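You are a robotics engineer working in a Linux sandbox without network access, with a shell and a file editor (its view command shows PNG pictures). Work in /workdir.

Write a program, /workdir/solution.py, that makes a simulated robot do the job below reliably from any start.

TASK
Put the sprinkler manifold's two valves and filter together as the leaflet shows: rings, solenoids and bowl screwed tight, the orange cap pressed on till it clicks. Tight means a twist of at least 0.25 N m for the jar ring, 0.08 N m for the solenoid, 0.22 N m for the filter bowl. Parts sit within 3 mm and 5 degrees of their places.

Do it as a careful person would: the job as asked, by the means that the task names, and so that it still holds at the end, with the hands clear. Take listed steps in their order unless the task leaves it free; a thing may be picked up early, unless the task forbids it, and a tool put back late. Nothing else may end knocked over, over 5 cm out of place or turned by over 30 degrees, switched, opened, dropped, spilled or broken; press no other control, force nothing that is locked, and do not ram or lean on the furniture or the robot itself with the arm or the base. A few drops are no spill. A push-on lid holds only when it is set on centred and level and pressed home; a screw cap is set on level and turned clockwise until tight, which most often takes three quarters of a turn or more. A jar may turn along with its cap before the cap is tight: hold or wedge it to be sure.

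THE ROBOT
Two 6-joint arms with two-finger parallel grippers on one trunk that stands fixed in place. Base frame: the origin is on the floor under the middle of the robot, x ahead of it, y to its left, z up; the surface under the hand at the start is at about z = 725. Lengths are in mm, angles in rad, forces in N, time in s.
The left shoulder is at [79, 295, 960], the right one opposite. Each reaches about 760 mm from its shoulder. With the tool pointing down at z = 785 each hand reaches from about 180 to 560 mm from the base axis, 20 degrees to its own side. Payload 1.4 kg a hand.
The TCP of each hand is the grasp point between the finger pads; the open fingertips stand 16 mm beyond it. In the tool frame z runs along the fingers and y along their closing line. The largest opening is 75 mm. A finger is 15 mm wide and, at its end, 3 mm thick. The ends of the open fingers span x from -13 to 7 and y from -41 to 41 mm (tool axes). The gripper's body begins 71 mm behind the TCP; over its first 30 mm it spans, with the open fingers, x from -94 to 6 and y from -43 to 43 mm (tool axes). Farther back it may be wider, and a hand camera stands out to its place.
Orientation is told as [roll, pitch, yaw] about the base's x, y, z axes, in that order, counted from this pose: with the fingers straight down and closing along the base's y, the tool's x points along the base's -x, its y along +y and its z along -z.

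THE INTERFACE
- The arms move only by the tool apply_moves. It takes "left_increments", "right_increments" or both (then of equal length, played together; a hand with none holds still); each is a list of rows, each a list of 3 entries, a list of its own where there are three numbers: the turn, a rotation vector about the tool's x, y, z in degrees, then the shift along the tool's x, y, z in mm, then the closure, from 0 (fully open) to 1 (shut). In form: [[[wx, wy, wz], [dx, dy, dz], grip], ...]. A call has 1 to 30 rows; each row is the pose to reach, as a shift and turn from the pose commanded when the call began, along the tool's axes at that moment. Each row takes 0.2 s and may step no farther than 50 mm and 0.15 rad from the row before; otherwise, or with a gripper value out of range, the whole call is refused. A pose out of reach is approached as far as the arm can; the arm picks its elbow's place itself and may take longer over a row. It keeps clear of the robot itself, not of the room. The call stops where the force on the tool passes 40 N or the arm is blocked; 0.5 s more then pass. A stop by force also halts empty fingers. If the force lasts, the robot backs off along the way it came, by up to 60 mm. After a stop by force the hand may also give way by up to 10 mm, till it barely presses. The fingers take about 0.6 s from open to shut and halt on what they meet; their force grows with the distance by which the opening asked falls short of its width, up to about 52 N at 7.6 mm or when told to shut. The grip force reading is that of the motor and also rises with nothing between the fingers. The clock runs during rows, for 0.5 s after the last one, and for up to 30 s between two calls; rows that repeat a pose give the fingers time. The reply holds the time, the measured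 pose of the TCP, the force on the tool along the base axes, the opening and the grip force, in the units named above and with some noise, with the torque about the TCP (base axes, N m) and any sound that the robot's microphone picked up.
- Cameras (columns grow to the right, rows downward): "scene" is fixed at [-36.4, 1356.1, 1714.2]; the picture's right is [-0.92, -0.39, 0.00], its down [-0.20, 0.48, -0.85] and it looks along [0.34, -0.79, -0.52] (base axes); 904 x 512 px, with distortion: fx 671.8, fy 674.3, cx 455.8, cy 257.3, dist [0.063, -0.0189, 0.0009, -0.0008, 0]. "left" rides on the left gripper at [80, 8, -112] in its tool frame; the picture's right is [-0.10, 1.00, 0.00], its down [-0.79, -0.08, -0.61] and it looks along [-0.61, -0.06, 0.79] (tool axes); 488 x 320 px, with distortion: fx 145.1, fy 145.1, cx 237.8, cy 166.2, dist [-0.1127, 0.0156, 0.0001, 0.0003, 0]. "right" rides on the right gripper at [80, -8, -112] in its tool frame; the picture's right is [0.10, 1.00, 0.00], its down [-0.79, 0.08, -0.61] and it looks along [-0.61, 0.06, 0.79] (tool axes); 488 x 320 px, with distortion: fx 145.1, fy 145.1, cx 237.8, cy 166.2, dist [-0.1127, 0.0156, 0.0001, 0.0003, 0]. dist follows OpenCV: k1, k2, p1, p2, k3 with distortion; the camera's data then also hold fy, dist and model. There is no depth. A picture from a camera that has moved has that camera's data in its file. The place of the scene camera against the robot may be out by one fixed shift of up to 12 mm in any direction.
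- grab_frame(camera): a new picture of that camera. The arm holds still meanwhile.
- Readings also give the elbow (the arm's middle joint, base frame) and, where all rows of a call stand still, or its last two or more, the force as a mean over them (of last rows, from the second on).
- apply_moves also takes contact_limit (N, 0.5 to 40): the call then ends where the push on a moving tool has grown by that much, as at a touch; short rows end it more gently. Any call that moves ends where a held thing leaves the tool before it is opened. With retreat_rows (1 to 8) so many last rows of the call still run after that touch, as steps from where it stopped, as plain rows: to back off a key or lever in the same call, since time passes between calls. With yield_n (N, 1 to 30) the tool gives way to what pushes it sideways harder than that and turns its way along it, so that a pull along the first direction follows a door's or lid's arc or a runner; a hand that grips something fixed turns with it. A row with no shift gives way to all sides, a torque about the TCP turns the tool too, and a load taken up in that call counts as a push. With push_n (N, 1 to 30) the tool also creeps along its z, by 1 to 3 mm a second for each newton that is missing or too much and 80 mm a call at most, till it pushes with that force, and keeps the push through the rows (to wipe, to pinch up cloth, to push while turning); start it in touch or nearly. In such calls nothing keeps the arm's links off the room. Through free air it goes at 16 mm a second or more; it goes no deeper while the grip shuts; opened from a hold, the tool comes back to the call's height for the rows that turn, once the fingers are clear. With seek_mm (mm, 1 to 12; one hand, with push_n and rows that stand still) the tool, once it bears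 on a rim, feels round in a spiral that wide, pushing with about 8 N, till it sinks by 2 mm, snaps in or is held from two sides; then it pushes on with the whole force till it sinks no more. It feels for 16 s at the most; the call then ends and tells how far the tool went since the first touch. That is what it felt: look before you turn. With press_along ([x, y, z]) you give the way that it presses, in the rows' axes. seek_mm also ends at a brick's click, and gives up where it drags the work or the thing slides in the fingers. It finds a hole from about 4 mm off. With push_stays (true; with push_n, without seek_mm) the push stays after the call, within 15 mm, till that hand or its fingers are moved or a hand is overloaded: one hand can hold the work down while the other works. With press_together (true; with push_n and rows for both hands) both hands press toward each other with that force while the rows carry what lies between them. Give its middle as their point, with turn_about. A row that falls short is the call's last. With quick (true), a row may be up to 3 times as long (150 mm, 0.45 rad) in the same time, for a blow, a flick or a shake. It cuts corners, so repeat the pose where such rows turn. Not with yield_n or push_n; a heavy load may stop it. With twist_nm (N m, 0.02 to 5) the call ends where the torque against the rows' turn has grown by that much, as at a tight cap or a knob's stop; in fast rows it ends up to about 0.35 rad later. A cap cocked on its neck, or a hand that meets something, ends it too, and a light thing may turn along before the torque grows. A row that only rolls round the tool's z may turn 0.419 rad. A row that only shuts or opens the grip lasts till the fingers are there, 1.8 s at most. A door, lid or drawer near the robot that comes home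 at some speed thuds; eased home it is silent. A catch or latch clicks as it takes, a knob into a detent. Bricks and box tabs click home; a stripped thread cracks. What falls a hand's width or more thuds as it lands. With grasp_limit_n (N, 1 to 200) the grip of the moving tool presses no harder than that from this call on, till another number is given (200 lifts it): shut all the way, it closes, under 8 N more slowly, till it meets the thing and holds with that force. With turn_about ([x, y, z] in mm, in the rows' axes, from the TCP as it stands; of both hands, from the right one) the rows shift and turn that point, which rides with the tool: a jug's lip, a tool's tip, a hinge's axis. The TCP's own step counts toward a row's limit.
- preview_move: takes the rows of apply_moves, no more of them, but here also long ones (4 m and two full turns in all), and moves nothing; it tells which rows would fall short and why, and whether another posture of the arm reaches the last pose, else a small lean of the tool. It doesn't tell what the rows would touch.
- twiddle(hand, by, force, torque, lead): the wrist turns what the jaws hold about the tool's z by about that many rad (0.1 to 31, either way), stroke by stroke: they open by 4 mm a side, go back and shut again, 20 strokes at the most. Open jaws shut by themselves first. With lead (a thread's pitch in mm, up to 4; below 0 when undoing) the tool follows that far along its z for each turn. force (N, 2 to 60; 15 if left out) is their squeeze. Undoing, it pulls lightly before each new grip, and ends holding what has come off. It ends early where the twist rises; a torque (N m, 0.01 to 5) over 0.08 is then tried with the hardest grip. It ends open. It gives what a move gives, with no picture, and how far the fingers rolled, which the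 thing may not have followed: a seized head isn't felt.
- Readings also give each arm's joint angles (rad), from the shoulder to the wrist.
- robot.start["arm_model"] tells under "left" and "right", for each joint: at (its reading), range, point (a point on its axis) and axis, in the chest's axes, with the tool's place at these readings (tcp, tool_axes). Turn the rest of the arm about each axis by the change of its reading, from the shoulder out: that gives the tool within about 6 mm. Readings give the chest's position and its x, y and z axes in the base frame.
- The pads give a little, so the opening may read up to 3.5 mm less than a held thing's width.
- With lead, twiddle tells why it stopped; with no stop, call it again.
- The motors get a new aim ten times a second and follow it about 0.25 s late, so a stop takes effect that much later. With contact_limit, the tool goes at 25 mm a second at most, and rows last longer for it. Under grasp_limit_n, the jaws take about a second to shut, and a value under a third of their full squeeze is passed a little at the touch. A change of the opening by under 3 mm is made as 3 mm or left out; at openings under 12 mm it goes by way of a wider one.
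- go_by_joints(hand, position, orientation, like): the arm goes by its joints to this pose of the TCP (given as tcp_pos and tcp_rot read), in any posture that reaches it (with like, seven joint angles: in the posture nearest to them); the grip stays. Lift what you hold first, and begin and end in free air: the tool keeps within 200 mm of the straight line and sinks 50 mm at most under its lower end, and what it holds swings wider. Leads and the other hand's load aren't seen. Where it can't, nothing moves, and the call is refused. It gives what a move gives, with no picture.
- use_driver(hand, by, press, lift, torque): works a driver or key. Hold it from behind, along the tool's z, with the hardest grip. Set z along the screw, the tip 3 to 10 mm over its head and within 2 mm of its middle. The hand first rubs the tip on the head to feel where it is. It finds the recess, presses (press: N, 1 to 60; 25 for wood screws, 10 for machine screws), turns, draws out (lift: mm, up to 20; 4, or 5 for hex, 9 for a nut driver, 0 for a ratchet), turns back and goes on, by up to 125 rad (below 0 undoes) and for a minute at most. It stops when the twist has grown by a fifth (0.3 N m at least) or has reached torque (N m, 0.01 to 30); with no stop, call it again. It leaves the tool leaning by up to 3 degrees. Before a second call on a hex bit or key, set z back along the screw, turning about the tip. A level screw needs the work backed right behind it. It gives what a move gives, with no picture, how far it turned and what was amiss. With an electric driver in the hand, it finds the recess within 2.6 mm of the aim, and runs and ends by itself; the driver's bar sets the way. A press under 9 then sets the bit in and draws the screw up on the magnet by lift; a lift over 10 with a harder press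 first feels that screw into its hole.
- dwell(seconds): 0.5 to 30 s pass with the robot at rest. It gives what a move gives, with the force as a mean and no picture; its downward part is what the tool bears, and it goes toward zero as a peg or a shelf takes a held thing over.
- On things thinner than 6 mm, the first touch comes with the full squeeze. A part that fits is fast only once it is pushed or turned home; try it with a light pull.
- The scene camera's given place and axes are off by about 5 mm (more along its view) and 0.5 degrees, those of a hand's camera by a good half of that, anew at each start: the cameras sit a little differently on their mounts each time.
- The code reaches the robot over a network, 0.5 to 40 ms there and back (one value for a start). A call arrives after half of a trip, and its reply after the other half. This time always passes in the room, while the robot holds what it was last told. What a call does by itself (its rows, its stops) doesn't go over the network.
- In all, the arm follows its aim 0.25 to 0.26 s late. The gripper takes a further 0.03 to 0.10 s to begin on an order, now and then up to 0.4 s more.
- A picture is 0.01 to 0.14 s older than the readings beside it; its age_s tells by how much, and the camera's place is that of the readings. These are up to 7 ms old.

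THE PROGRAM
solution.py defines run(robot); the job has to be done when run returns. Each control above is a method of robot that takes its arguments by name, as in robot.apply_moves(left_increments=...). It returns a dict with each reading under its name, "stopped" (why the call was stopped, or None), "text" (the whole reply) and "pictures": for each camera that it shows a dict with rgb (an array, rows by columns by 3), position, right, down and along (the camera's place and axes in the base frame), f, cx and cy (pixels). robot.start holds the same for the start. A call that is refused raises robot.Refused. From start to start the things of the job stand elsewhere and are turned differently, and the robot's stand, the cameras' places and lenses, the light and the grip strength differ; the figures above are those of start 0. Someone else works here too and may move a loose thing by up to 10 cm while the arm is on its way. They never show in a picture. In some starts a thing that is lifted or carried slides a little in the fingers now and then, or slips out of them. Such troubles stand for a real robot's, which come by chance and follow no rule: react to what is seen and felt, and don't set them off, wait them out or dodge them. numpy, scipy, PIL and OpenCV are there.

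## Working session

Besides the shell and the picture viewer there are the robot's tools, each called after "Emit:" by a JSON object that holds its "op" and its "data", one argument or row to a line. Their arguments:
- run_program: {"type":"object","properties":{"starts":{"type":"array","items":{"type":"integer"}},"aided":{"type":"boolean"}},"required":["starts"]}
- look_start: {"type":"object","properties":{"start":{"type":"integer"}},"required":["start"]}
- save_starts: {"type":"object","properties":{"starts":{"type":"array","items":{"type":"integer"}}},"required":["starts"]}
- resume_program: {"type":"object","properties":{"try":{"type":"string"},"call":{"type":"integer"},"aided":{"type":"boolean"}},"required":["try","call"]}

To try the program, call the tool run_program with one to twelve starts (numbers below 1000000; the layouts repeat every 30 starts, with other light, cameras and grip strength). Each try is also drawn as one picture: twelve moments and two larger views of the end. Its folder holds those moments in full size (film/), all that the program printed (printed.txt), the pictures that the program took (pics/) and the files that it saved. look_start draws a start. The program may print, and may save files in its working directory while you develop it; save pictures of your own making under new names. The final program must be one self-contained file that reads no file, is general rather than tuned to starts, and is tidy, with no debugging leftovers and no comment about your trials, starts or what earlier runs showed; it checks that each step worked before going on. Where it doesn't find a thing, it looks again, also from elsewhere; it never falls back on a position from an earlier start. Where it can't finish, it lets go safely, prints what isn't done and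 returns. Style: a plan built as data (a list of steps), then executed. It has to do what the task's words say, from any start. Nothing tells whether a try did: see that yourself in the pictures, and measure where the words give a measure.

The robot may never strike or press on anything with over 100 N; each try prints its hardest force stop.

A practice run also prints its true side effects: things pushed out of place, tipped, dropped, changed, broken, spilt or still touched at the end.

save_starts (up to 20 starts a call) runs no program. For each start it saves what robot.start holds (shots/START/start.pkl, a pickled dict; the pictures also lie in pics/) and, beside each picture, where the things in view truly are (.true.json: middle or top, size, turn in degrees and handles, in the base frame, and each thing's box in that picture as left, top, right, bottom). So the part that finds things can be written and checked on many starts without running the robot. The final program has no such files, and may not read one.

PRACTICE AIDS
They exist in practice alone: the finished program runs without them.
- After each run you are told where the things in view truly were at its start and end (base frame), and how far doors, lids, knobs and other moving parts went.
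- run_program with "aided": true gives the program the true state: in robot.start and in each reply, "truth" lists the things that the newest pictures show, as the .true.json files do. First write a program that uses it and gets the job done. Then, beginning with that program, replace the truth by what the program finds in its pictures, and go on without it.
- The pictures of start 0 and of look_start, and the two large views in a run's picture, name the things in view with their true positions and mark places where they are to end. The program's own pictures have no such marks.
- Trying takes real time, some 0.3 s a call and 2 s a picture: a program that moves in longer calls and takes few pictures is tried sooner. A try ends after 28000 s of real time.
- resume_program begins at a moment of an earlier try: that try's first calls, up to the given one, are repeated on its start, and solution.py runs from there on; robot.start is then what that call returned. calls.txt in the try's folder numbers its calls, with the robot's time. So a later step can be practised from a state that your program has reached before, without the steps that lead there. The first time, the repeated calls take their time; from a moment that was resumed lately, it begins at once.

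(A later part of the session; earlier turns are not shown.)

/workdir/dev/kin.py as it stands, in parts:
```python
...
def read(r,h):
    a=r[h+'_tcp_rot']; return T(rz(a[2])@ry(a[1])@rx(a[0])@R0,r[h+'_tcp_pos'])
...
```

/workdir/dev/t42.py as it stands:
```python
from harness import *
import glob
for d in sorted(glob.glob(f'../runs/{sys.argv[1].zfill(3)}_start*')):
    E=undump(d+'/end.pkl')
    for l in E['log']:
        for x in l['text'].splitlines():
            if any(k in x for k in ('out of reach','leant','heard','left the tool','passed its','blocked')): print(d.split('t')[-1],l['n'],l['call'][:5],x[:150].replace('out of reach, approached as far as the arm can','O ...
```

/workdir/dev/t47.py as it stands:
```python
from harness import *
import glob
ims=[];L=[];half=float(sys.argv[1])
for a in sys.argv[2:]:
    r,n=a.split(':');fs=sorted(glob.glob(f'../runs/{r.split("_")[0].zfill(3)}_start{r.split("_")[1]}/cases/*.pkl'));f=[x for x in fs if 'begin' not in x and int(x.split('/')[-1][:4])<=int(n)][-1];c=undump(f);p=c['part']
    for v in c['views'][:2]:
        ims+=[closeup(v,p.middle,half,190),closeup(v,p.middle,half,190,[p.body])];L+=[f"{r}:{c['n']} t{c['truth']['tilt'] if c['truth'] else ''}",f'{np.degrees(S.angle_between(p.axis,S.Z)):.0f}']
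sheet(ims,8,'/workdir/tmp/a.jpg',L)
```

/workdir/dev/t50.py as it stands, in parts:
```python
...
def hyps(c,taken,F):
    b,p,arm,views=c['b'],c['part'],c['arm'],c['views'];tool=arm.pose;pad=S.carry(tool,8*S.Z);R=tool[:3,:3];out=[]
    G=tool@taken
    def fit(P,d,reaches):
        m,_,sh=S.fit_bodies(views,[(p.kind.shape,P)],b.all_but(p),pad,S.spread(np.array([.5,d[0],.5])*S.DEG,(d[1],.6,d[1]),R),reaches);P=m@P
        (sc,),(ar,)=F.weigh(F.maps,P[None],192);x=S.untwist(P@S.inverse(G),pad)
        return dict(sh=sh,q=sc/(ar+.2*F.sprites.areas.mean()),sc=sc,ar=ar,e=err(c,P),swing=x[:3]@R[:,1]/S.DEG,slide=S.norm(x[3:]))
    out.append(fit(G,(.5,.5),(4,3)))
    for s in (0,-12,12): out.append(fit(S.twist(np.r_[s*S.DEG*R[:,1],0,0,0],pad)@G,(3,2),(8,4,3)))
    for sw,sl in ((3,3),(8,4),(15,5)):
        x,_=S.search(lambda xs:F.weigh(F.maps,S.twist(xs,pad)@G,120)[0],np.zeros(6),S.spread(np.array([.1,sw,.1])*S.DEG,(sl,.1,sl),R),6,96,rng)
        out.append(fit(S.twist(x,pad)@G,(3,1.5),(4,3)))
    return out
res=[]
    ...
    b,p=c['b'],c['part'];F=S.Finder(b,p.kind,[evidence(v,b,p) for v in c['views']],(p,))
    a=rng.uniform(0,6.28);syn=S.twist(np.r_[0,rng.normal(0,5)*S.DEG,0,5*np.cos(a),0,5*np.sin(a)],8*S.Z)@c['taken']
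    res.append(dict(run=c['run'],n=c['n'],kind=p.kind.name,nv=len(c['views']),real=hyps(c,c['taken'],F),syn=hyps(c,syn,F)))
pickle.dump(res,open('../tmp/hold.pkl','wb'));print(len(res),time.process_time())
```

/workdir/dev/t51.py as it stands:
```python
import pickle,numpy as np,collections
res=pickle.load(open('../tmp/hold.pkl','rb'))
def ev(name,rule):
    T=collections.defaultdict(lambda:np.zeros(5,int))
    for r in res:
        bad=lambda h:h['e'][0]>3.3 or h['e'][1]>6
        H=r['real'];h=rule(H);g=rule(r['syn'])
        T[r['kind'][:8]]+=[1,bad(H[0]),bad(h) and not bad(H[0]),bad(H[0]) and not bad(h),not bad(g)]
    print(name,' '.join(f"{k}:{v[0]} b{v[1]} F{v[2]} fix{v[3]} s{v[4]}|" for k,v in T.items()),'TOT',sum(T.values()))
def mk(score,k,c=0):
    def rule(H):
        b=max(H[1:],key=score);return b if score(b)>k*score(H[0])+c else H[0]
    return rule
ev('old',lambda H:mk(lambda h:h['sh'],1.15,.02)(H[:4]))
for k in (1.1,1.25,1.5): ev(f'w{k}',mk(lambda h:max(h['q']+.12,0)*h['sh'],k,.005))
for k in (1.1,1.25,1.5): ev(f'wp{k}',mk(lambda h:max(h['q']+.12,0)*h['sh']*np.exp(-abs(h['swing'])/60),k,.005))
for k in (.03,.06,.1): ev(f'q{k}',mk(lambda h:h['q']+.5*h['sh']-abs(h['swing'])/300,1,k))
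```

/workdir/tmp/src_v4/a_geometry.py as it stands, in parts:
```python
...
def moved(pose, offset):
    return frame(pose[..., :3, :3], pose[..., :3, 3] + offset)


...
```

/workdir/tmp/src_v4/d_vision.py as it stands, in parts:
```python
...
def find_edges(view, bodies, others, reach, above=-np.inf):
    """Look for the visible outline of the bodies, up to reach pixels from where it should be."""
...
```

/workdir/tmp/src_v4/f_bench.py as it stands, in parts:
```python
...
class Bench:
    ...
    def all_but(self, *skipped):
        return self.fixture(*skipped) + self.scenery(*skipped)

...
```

```bash
cd /workdir/dev; grep -h "examine spring (4\|examine spring (39\|examine diaphragm (4\|examine diaphragm (39" ../runs/021_start{0,7,8,11}/trace.txt | cut -c1-60 | tr '\n' ';'; python t47.py 25 21_7:65 21_7:128 21_7:184 21_0:131 21_11:131 21_11:178 21_7:510 21_7:545 21_8:225 21_8:160
```

```text
64 examine diaphragm (40,-1,48.4) t1 q0.37 sh0.51 e1.1 TRUE ;100 examine diaphragm (41,-86,48.5) t0 q0.27 sh0.44 e1.1 TRU;142 examine spring (40,-4,61.7) t8 q0.05 sh0.37 e0.85 TRUE t;147 examine spring (41,1,63.7) t1 q0.02 sh0.51 e1.1 TRUE t0 ;188 examine spring (40,-84,64.0) t0 q-0.15 sh0.35 e1.1 TRUE ;193 examine spring (41,-86,63.1) t1 q-0.02 sh0.52 e1.1 TRUE ;65 examine diaphragm (40,-1,48.3) t1 q0.43 sh0.52 e1.1 TRUE ;95 examine diaphragm (40,-86,48.4) t1 q0.29 sh0.55 e1.1 TRUE;128 examine spring (41,0,63.6) t1 q-0.06 sh0.45 e1.1 TRUE t0;184 examine spring (41,-85,64.0) t0 q-0.03 sh0.41 e1.1 TRUE ;76 examine diaphragm (41,-1,49.3) t1 q0.10 sh0.54 e1.1 TRUE ;110 examine diaphragm (41,-86,48.1) t0 q0.24 sh0.50 e1.1 TRU;156 examine spring (40,0,63.5) t1 q0.01 sh0.55 e1.1 TRUE t0 ;223 examine spring (43,-87,62.7) t1 q0.01 sh0.65 e0.85 TRUE ;228 examine spring (42,-87,63.8)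 t0 q-0.02 sh0.57 e1.1 TRUE ;67 examine diaphragm (40,-1,48.3) t1 q0.43 sh0.55 e1.1 TRUE ;102 examine diaphragm (41,-85,48.4) t0 q0.04 sh0.51 e1.1 TRU;137 examine spring (42,1,60.4) t2 q-0.02 sh0.42 e0.85 TRUE t;142 examine spring (40,1,64.0) t0 q-0.07 sh0.62 e1.1 TRUE t0;178 examine spring (41,-86,63.9) t0 q0.06 sh0.49 e1.1 TRUE t;
```

View /workdir/tmp/a.jpg

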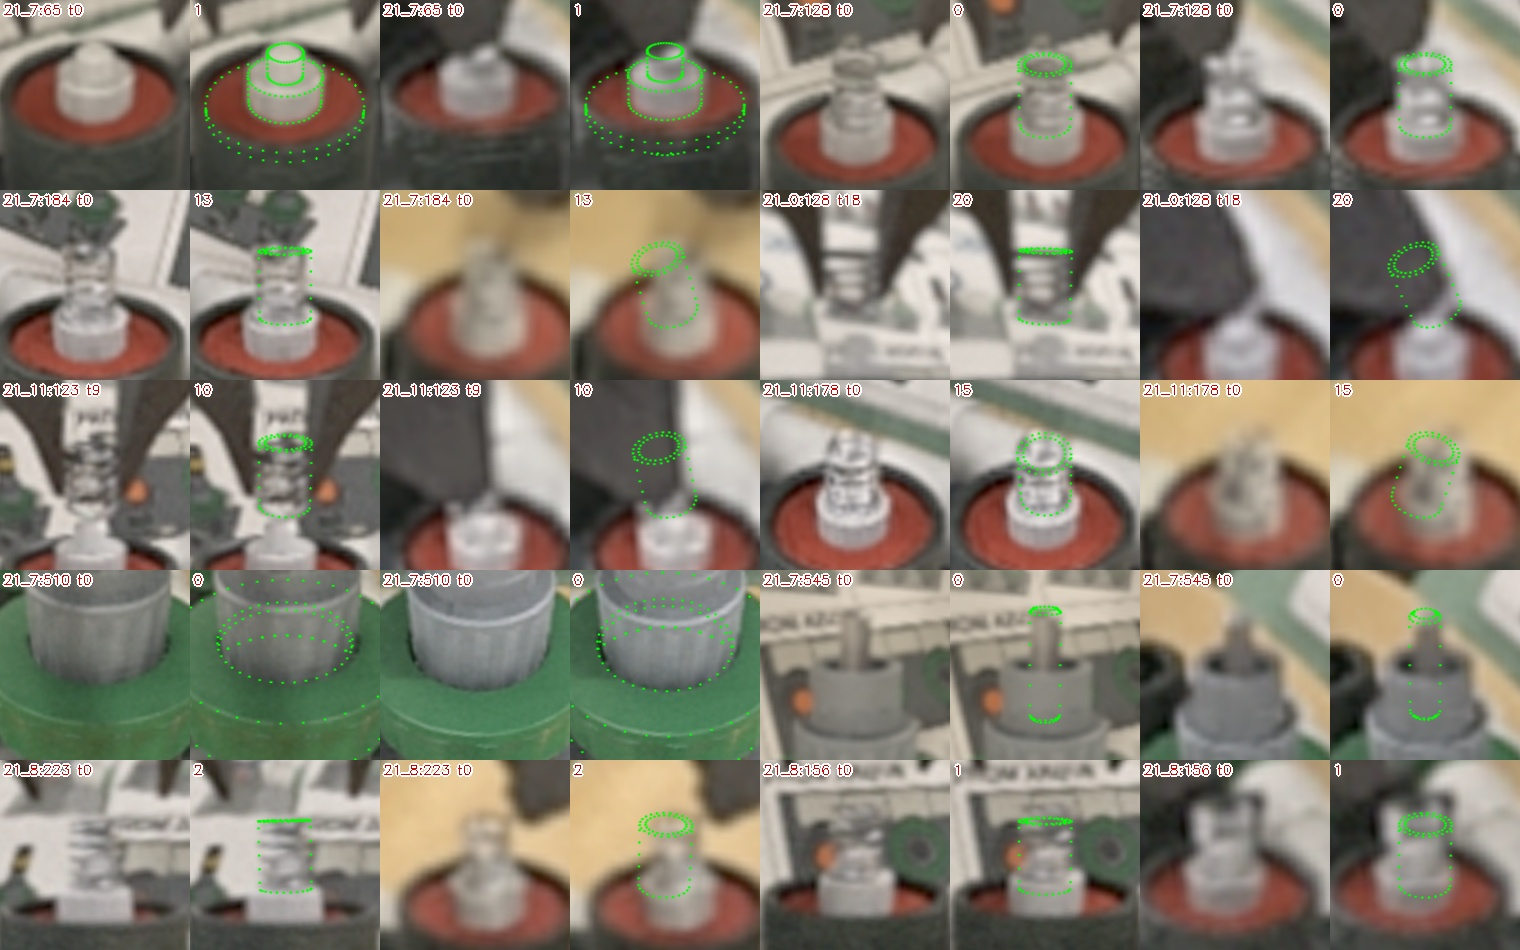

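```bash
cd /workdir/dev; python t47.py 30 21_0:147 21_0:193 21_8:228 21_11:142 21_0:550 21_8:610 21_11:560 21_11:565; grep -h "examine plunger" ../runs/021_start{0,8,11}/trace.txt | cut -c1-90 | head -24
```

```text
505 examine plunger (-182,50,3.2) t0 q0.22 sh0.51 e1 TRUE t0 err(2.2,0.2,0.2)
535 examine plunger (36,8,95.4) t11 q0.12 sh0.53 e0.85 TRUE t0 err(-0.7,9.9,3.4)
540 examine plunger (32,19,76.0) t20 q0.13 sh0.42 e0.85 TRUE t0 err(-5.5,20.8,-16.0)
552 examine plunger (41,-1,91.2) t0 q0.08 sh0.59 e1.1 TRUE t0 err(3.5,0.8,-0.8)
557 examine plunger (-45,-157,14.6) t0 q0.31 sh0.60 e1 TRUE t0 err(3.3,1.1,-0.4)
599 examine plunger (36,-77,90.2) t23 q0.11 sh0.51 e0.85 TRUE t0 err(-2.4,11.2,-1.8)
604 examine plunger (26,-71,80.3) t34 q0.09 sh0.47 e0.85 TRUE t0 err(-11.9,16.9,-11.7)
617 examine plunger (30,-66,73.8) t1 q0.10 sh0.36 e0.85 TRUE t0 err(-8.5,22.3,-18.2)
630 examine plunger (30,-67,73.0) t3 q0.15 sh0.42 e0.85 TRUE t0 err(-7.7,20.9,-19.0)
639 examine plunger (31,-64,71.4) t20 q0.20 sh0.40 e0.85 TRUE t0 err(-7.4,23.9,-20.6)
652 examine plunger (20,-69,70.5) t0 q0.09 sh0.39 e0.85 TRUE t0 err(-17.9,18.5,-21.5)
666 examine plunger (31,-67,71.8) t5 q0.11 sh0.41 e0.85 TRUE t0 err(-7.1,20.6,-20.2)
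679 examine plunger (30,-68,72.3) t4 q0.12 sh0.46 e0.85 TRUE t0 err(-7.5,20.3,-19.7)
692 examine plunger (28,-67,73.6) t13 q0.17 sh0.36 e0.85 TRUE t0 err(-10.4,21.3,-18.4)
705 examine plunger (29,-67,72.6) t9 q0.16 sh0.49 e0.85 TRUE t0 err(-8.8,20.6,-19.4)
714 examine plunger (30,-68,71.0) t7 q0.14 sh0.44 e0.85 TRUE t0 err(-8.2,20.0,-21.0)
727 examine plunger (32,-67,68.9) t5 q0.15 sh0.49 e0.85 TRUE t0 err(-5.8,20.6,-23.1)
570 examine plunger (-123,-43,14.8) t0 q0.56 sh0.55 e1 TRUE t0 err(4.0,0.6,-0.2)
602 examine plunger (37,1,91.2) t18 q0.04 sh0.68 e0.85 TRUE t0 err(0.0,1.8,-0.8)
607 examine plunger (20,5,84.8) t21 q0.07 sh0.47 e0.85 TRUE t0 err(-17.5,6.0,-7.2)
616 examine plunger (39,-0,92.6) t0 q-0.04 sh0.63 e1.1 TRUE t0 err(1.5,0.7,0.6)
621 examine plunger (-164,74,-7.6) t90 q0.32 sh0.50 e1 TRUE t90 err(3.2,-0.3,0.4)
625 examine plunger (-164,74,-7.4) t90 q0.29 sh0.51 e1 TRUE t90 err(3.1,-0.1,0.6)
629 examine plunger (-164,74,-7.3) t90 q0.32 sh0.53 e1 TRUE t90 err(3.1,-0.2,0.7)
```

View /workdir/tmp/a.jpg

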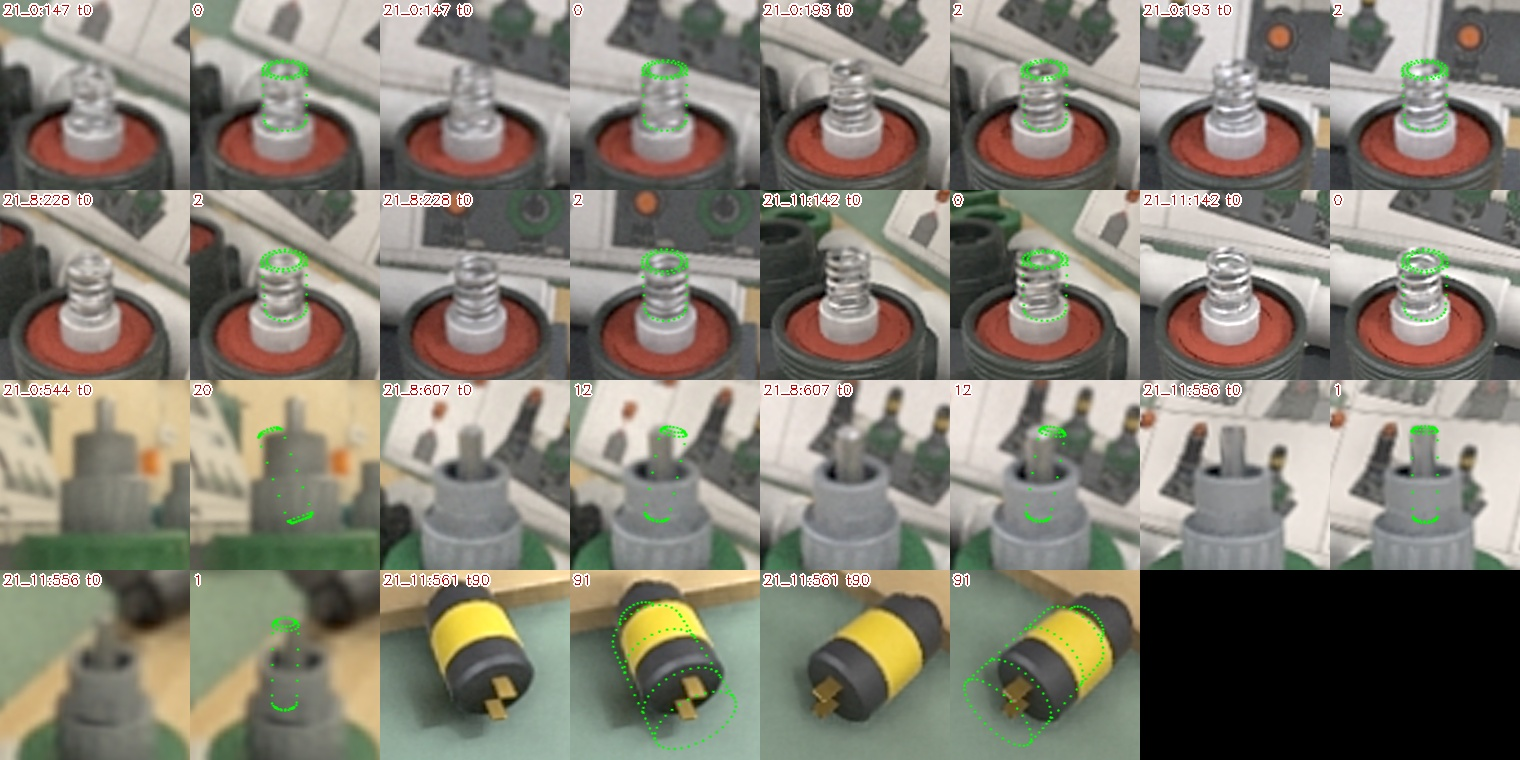

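```bash
cd /workdir/dev; python t42.py 21 | cut -c1-330 | head -30; cat mock.py | head -60; cat dry.py
```

```text
11 680 apply right hand OOR: row 5 (row 5: the arm would meet the robot's body; short by 3.0 mm and 0.087 rad) [ 291. -152.  786.]
4 215 apply right hand OOR: row 6 (row 6: the arm would meet the other arm; short by 8.0 mm and 0.052 rad) [ 333. -152.  868.]
4 218 apply right hand OOR: row 2 (row 2: the arm would meet the other arm; short by 11.0 mm and 0.07 rad) [ 318. -148.  873.]
4 219 apply heard: thud [ 317. -149.  873.]
4 220 apply right hand OOR: row 2 (row 2: the arm would meet the other arm; short by 6.0 mm and 0.0 rad) [ 316. -149.  876.]
4 220 apply the right forearm leant on something, up to 5 N [ 316. -149.  876.]
4 222 apply right hand OOR: row 6 (row 6: the arm would meet the other arm; short by 8.0 mm and 0.0 rad) [ 317. -149.  912.]
4 222 apply the right forearm leant on something, up to 7 N [ 317. -149.  912.]
4 267 apply right hand OOR: row 2 (row 2: the arm would meet the robot's body; short by 3.0 mm and 0.017 rad) [325. -90. 766.]
4 279 apply right hand OOR: row 2 (row 2: the arm would meet the robot's body; short by 4.0 mm and 0.035 rad) [326. -89. 766.]
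4 281 apply right hand OOR: row 2 (row 2: the arm would meet the robot's body; short by 8.0 mm and 0.0 rad) [326. -89. 764.]
4 282 apply right hand OOR: row 1 (row 1: the arm would meet the robot's body; short by 3.0 mm and 0.017 rad) [326. -88. 764.]
4 283 apply right hand OOR: row 6 (row 6: the arm would meet the robot's body; short by 4.0 mm and 0.0 rad) [327. -87. 766.]
4 295 apply right hand OOR: row 3 (row 3: the arm would meet the robot's body; short by 12.0 mm and 0.0 rad) [321. -86. 776.]
4 297 apply right hand OOR: row 2 (row 2: the arm would meet the robot's body; short by 9.0 mm and 0.0 rad) [320. -86. 776.]
7 817 apply stopped in row 10 (right hand): the held thing left the tool; the commanded pose is now the measured one [ 518. -177.  768.]
7 1023 apply stopped in row 5 (left hand): the force on the tool passed its limit at 42 N (the readings are from after the stop); the commanded pose is now the mea [576. 120. 870.]
8 734 apply right hand OOR: row 20 (row 20: the arm would meet the robot's body; short by 10.0 mm and 0.087 rad) [284. -50. 826.]
8 736 apply right hand OOR: row 2 (row 2: the arm would meet the robot's body; short by 6.0 mm and 0.035 rad) [284. -50. 826.]
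8 738 apply heard: thud [281. -69. 903.]
"""kinematic stand-in for the robot, for catching slips in the code before a real try"""
from harness import *
import util
from scipy.spatial.transform import Rotation as Ro
class Refused(Exception): pass
class Mock:
    Refused=Refused
    def __init__(s,i):
        s.start=util.load(i);s.st={k:v for k,v in s.start.items() if k!='pictures'};s.cmd={}
        for h in S.SIDES: s.cmd[h]=S.frame(Ro.from_euler('xyz',s.st[h+'_tcp_rot']).as_matrix()@S.FINGERS_DOWN,s.st[h+'_tcp_pos'])
        s.mount={h:S.inverse(s.cmd[h])@S.View(s.start['pictures'][h]).pose for h in S.SIDES}
        g=[t for t in truth_of(i) if t['name']=='gasket'][0]['centre'];s.B=S.shift(g[0]+8,g[1]+212,737);s.extra=lambda:[];s.calls=0
    def rep(s,h):
        M=s.cmd[h];s.st[h+'_tcp_pos']=M[:3,3].tolist();s.st[h+'_tcp_rot']=Ro.from_matrix(M[:3,:3]@S.FINGERS_DOWN).as_euler('xyz').tolist();s.calls+=1;return dict(s.st)
    def go_by_joints(s,hand,position,orientation):
        s.cmd[hand]=S.frame(Ro.from_euler('xyz',orientation).as_matrix()@S.FINGERS_DOWN,position);return s.rep(hand)
    def apply_moves(s,**k):
        for h in S.SIDES:
            if h+'_increments' in k:
                rows=k[h+'_increments'];assert 0<len(rows)<=30;c=p=s.cmd[h]
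                for w,d,g in rows:
                    M=c@S.frame(Ro.from_rotvec(np.radians(w)).as_matrix(),d);x=S.untwist(M@S.inverse(p),p[:3,3]);p=M
                    assert S.norm(x[:3])<=.15 and S.norm(x[3:])<=50 and 0<=g<=1,x
                s.cmd[h]=M;s.st[h+'_opening']=s.opening(h,75*(1-g));return s.rep(h)
    def opening(s,h,w): return w
    def grab_frame(s,camera):
        p=dict(s.start['pictures'][camera]);C=s.cmd[camera]@s.mount[camera];p.update(position=C[:3,3],right=C[:3,0],down=C[:3,1],along=C[:3,2])
        v=S.View(p);px=v.pixels(1);half=s.st[camera+'_opening']/2
        bodies=S.placed(s.B,S.BOARD+S.MANIFOLD+S.TABLE)+s.extra()+S.placed(s.cmd[camera],S.PALM+[(f,S.shift(y=k*half)) for f,k in zip(S.FINGER_SHAPES,(1,-1))])
        c=S.cast(bodies,v.eye,v.rays(px))[1];im=np.nan_to_num(c,nan=140).reshape(v.size[0],v.size[1],3).transpose(1,0,2)
        p['rgb']=cv2.GaussianBlur(im,None,.8).astype(np.uint8);return dict(pictures={camera:p})
"""the whole job on a kinematic mock with simple parts"""
from mock import *
import job
os.makedirs('/workdir/tmp/dry',exist_ok=True);os.chdir('/workdir/tmp/dry')
i=int(sys.argv[1]);rng=np.random.default_rng(1);SLIP=float(sys.argv[2]) if len(sys.argv)>2 else 0
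class World(Mock):
    def __init__(s,i):
        super().__init__(i);s.parts=[S.Part(KIND[t['name']],true_pose(t)[0]) for t in truth_of(i) if t['name'] in KIND];s.held={};s.extra=lambda:[p.body for p in s.parts];s.st.update(stopped=None,text='');s.port={}
    def step(s,p):
        for st in S.PLAN:
            if st.kind is p.kind and S.norm((p.middle-S.carry(s.B,(*S.PORTS[st.port],0)))[:2])<8: return st
    def settle(s,p):
        st=s.step(p);z=p.middle[2]-p.kind.shape.middle[2]-737
        if st: p.pose=s.B@S.shift(*S.PORTS[st.port],np.clip(z,st.home or st.rest,st.rest))
        elif p.kind.soft and S.norm((p.middle-S.carry(s.B,S.GASKET_STAND))[:2])<30: p.pose=s.B@S.shift(-60,-200,0)
        else:
            L=S.carry(S.inverse(s.B),p.middle);f=737 if (abs(L[:2])<S.BOARD_HALF).all() else 725
            p.pose=S.lowered(p.kind,S.frame(S.EYE,p.pose[:3,3]) if p.axis[2]>.9 else p.pose,f)
    def apply_moves(s,**k):
        h='left' if 'left_increments' in k else 'right';before=s.cmd[h];super().apply_moves(**k);s.st.update(stopped=None,text='');T=s.cmd[h];w=s.st[h+'_opening']
        if h not in s.held and 'grasp_limit_n' in k:
            p=min(s.parts,key=lambda p:p.kind.shape.distance(S.carry(S.inverse(p.pose),S.carry(T,10*S.Z)[None]))[0]*0+(p is not s.want(p))*1e3+S.norm(p.middle-T[:3,3]))
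            if S.norm(p.middle-T[:3,3])<50: s.held[h]=(p,S.inverse(T)@p.pose,s.w,s.step(p))
        if h in s.held:
            p,H,width,st=s.held[h];slip=rng.random()<SLIP and S.norm(T[:3,3]-before[:3,3])>80
            if w>width+1 or slip:
                s.settle(p);del s.held[h]
                if slip: s.st['stopped']='the held thing left the tool'
            else:
                s.st[h+'_opening']=width
                if st and st.torque and S.norm(T[:3,3]-before[:3,3])<60 and 'twist_nm' in k:
                    z=p.pose[2,3]-737
                    if z<=st.home+.01: s.cmd[h]=before;s.st['stopped']='the torque grew'
                    p.pose=s.B@S.shift(*S.PORTS[st.port],max(z-2.5,st.home))
                elif not(st and st.torque): p.pose=T@H
        else:
            for p in s.parts:
                st=s.step(p)
                if st and st.fasten and not st.torque and abs(T[2,3]-737-st.rest-12)<18 and S.norm((T[:3,3]-p.middle)[:2])<25 and len(k[h+'_increments'])<4: p.pose=s.B@S.shift(*S.PORTS[st.port],st.home)
        return s.rep(h)
    def want(s,p): return p if p.kind is S.PLAN[s.R.step].kind else None
    def grab_frame(s,camera):
        r=super().grab_frame(camera);r['truth']=[dict(name=p.kind.name,centre=p.middle.round().tolist(),tilt=0) for p in s.parts];return r
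M=World(i)
ow=S.open_width
def ow2(r):
    if sys._getframe(1).f_code.co_name in('reach_for','screw'): M.w=2*r
    return ow(r)
S.open_width=ow2
oh=job.hooks
def hk(R): M.R=R;oh(R)
job.hooks=hk
job.whole(M)
```

```bash
cd /workdir/dev; python - <<'E'
s=open('t50.py').read()
i=s.index("    for s in (0,-12,12)");j=s.index("    return out")
s=s[:i]+"""    for a in np.arange(6)*np.pi/3: out.append(fit(S.moved(G,R@[4*np.cos(a),0,4*np.sin(a)]),(1.5,2),(5,3)))
"""+s[j:]
s=s.replace("rng.normal(0,5)","rng.normal(0,2.5)").replace("hold.pkl","hold2.pkl")
s=s.replace("return dict(sh=sh,","return dict(found=tot(P),sh=sh,").replace("    def fit(P","""    def tot(P):
        out=[]
        for v in views:
            e=S.find_edges(v,[(p.kind.shape,P)],b.all_but(p),2)
            out.append((0,0) if e is None else (((e.quality*np.exp(-.5*(e.offsets/.7)**2)).max(1)*e.weights).sum(),e.weights.sum()))
        return np.array(out)
    def fit(P""")
open('t54.py','w').write(s)
E
python t54.py; cat > t55.py <<'E'
exec(open('t51.py').read().split("ev('old'")[0].replace('hold.pkl','hold2.pkl'))
for k in (1.1,1.2,1.3): ev(f'sh{k}',mk(lambda h:h['sh'],k,.01))
for k in (.04,.08,.12): ev(f'q{k}',mk(lambda h:h['sh']+.3*h['q'],1,k))
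for k in (2,4,6): ev(f'tot{k}',mk(lambda h:h['found'][:,0].sum()-.3*h['found'][:,1].sum(),1,k))
for k in (2,4,6): ev(f'totq{k}',mk(lambda h:h['found'][:,0].sum()-.3*h['found'][:,1].sum()+h['sc']/100,1,k))
E
python t55.py
```

```text
208 153.502100035
sh1.1 diaphrag:50 b3 F5 fix0 s37| spring:50 b17 F10 fix1 s17| bonnet:27 b0 F2 fix0 s19| jar ring:28 b6 F0 fix3 s19| plunger:26 b9 F1 fix1 s15| solenoid:11 b2 F0 fix0 s9| gasket:7 b4 F0 fix0 s4| filter s:3 b1 F0 fix0 s2| filter b:6 b3 F0 fix0 s3| TOT [208  45  18   5 125]
sh1.2 diaphrag:50 b3 F5 fix0 s33| spring:50 b17 F3 fix1 s14| bonnet:27 b0 F0 fix0 s15| jar ring:28 b6 F0 fix1 s15| plunger:26 b9 F0 fix1 s8| solenoid:11 b2 F0 fix0 s9| gasket:7 b4 F0 fix0 s3| filter s:3 b1 F0 fix0 s2| filter b:6 b3 F0 fix0 s3| TOT [208  45   8   3 102]
sh1.3 diaphrag:50 b3 F3 fix0 s28| spring:50 b17 F1 fix1 s12| bonnet:27 b0 F0 fix0 s13| jar ring:28 b6 F0 fix0 s10| plunger:26 b9 F0 fix0 s3| solenoid:11 b2 F0 fix0 s9| gasket:7 b4 F0 fix0 s3| filter s:3 b1 F0 fix0 s2| filter b:6 b3 F0 fix0 s3| TOT [208  45   4   1  83]
q0.04 diaphrag:50 b3 F6 fix0 s38| spring:50 b17 F12 fix2 s14| bonnet:27 b0 F1 fix0 s23| jar ring:28 b6 F0 fix4 s21| plunger:26 b9 F1 fix1 s17| solenoid:11 b2 F0 fix1 s9| gasket:7 b4 F1 fix0 s4| filter s:3 b1 F0 fix0 s2| filter b:6 b3 F0 fix0 s3| TOT [208  45  21   8 131]
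q0.08 diaphrag:50 b3 F4 fix0 s29| spring:50 b17 F6 fix2 s15| bonnet:27 b0 F0 fix0 s19| jar ring:28 b6 F0 fix1 s13| plunger:26 b9 F1 fix1 s12| solenoid:11 b2 F0 fix0 s9| gasket:7 b4 F0 fix0 s4| filter s:3 b1 F0 fix0 s2| filter b:6 b3 F0 fix0 s3| TOT [208  45  11   4 106]
q0.12 diaphrag:50 b3 F3 fix0 s27| spring:50 b17 F2 fix2 s12| bonnet:27 b0 F0 fix0 s14| jar ring:28 b6 F0 fix0 s10| plunger:26 b9 F1 fix1 s9| solenoid:11 b2 F0 fix0 s9| gasket:7 b4 F0 fix0 s3| filter s:3 b1 F0 fix0 s2| filter b:6 b3 F0 fix0 s3| TOT [208  45   6   3  89]
tot2 diaphrag:50 b3 F6 fix0 s33| spring:50 b17 F8 fix2 s13| bonnet:27 b0 F4 fix0 s20| jar ring:28 b6 F0 fix5 s25| plunger:26 b9 F1 fix1 s12| solenoid:11 b2 F0 fix0 s10| gasket:7 b4 F2 fix2 s4| filter s:3 b1 F0 fix0 s2| filter b:6 b3 F0 fix0 s3| TOT [208  45  21  10 122]
tot4 diaphrag:50 b3 F4 fix0 s30| spring:50 b17 F0 fix1 s10| bonnet:27 b0 F3 fix0 s19| jar ring:28 b6 F0 fix4 s21| plunger:26 b9 F0 fix1 s7| solenoid:11 b2 F0 fix0 s10| gasket:7 b4 F2 fix0 s4| filter s:3 b1 F0 fix0 s2| filter b:6 b3 F0 fix0 s3| TOT [208  45   9   6 106]
tot6 diaphrag:50 b3 F1 fix0 s25| spring:50 b17 F0 fix0 s8| bonnet:27 b0 F0 fix0 s17| jar ring:28 b6 F0 fix4 s19| plunger:26 b9 F0 fix0 s5| solenoid:11 b2 F0 fix0 s9| gasket:7 b4 F2 fix0 s4| filter s:3 b1 F0 fix0 s2| filter b:6 b3 F0 fix0 s3| TOT [208  45   3   4  92]
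totq2 diaphrag:50 b3 F6 fix0 s37| spring:50 b17 F8 fix2 s14| bonnet:27 b0 F2 fix0 s19| jar ring:28 b6 F0 fix5 s25| plunger:26 b9 F1 fix1 s12| solenoid:11 b2 F0 fix0 s10| gasket:7 b4 F2 fix2 s4| filter s:3 b1 F0 fix0 s2| filter b:6 b3 F0 fix0 s3| TOT [208  45  19  10 126]
totq4 diaphrag:50 b3 F2 fix0 s33| spring:50 b17 F0 fix1 s10| bonnet:27 b0 F0 fix0 s18| jar ring:28 b6 F0 fix4 s23| plunger:26 b9 F0 fix1 s7| solenoid:11 b2 F0 fix0 s10| gasket:7 b4 F2 fix0 s4| filter s:3 b1 F0 fix0 s2| filter b:6 b3 F0 fix0 s3| TOT [208  45   4   6 110]
totq6 diaphrag:50 b3 F1 fix0 s29| spring:50 b17 F0 fix0 s7| bonnet:27 b0 F0 fix0 s17| jar ring:28 b6 F0 fix4 s19| plunger:26 b9 F0 fix0 s5| solenoid:11 b2 F0 fix0 s9| gasket:7 b4 F2 fix0 s4| filter s:3 b1 F0 fix0 s2| filter b:6 b3 F0 fix0 s3| TOT [208  45   3   4  95]
```

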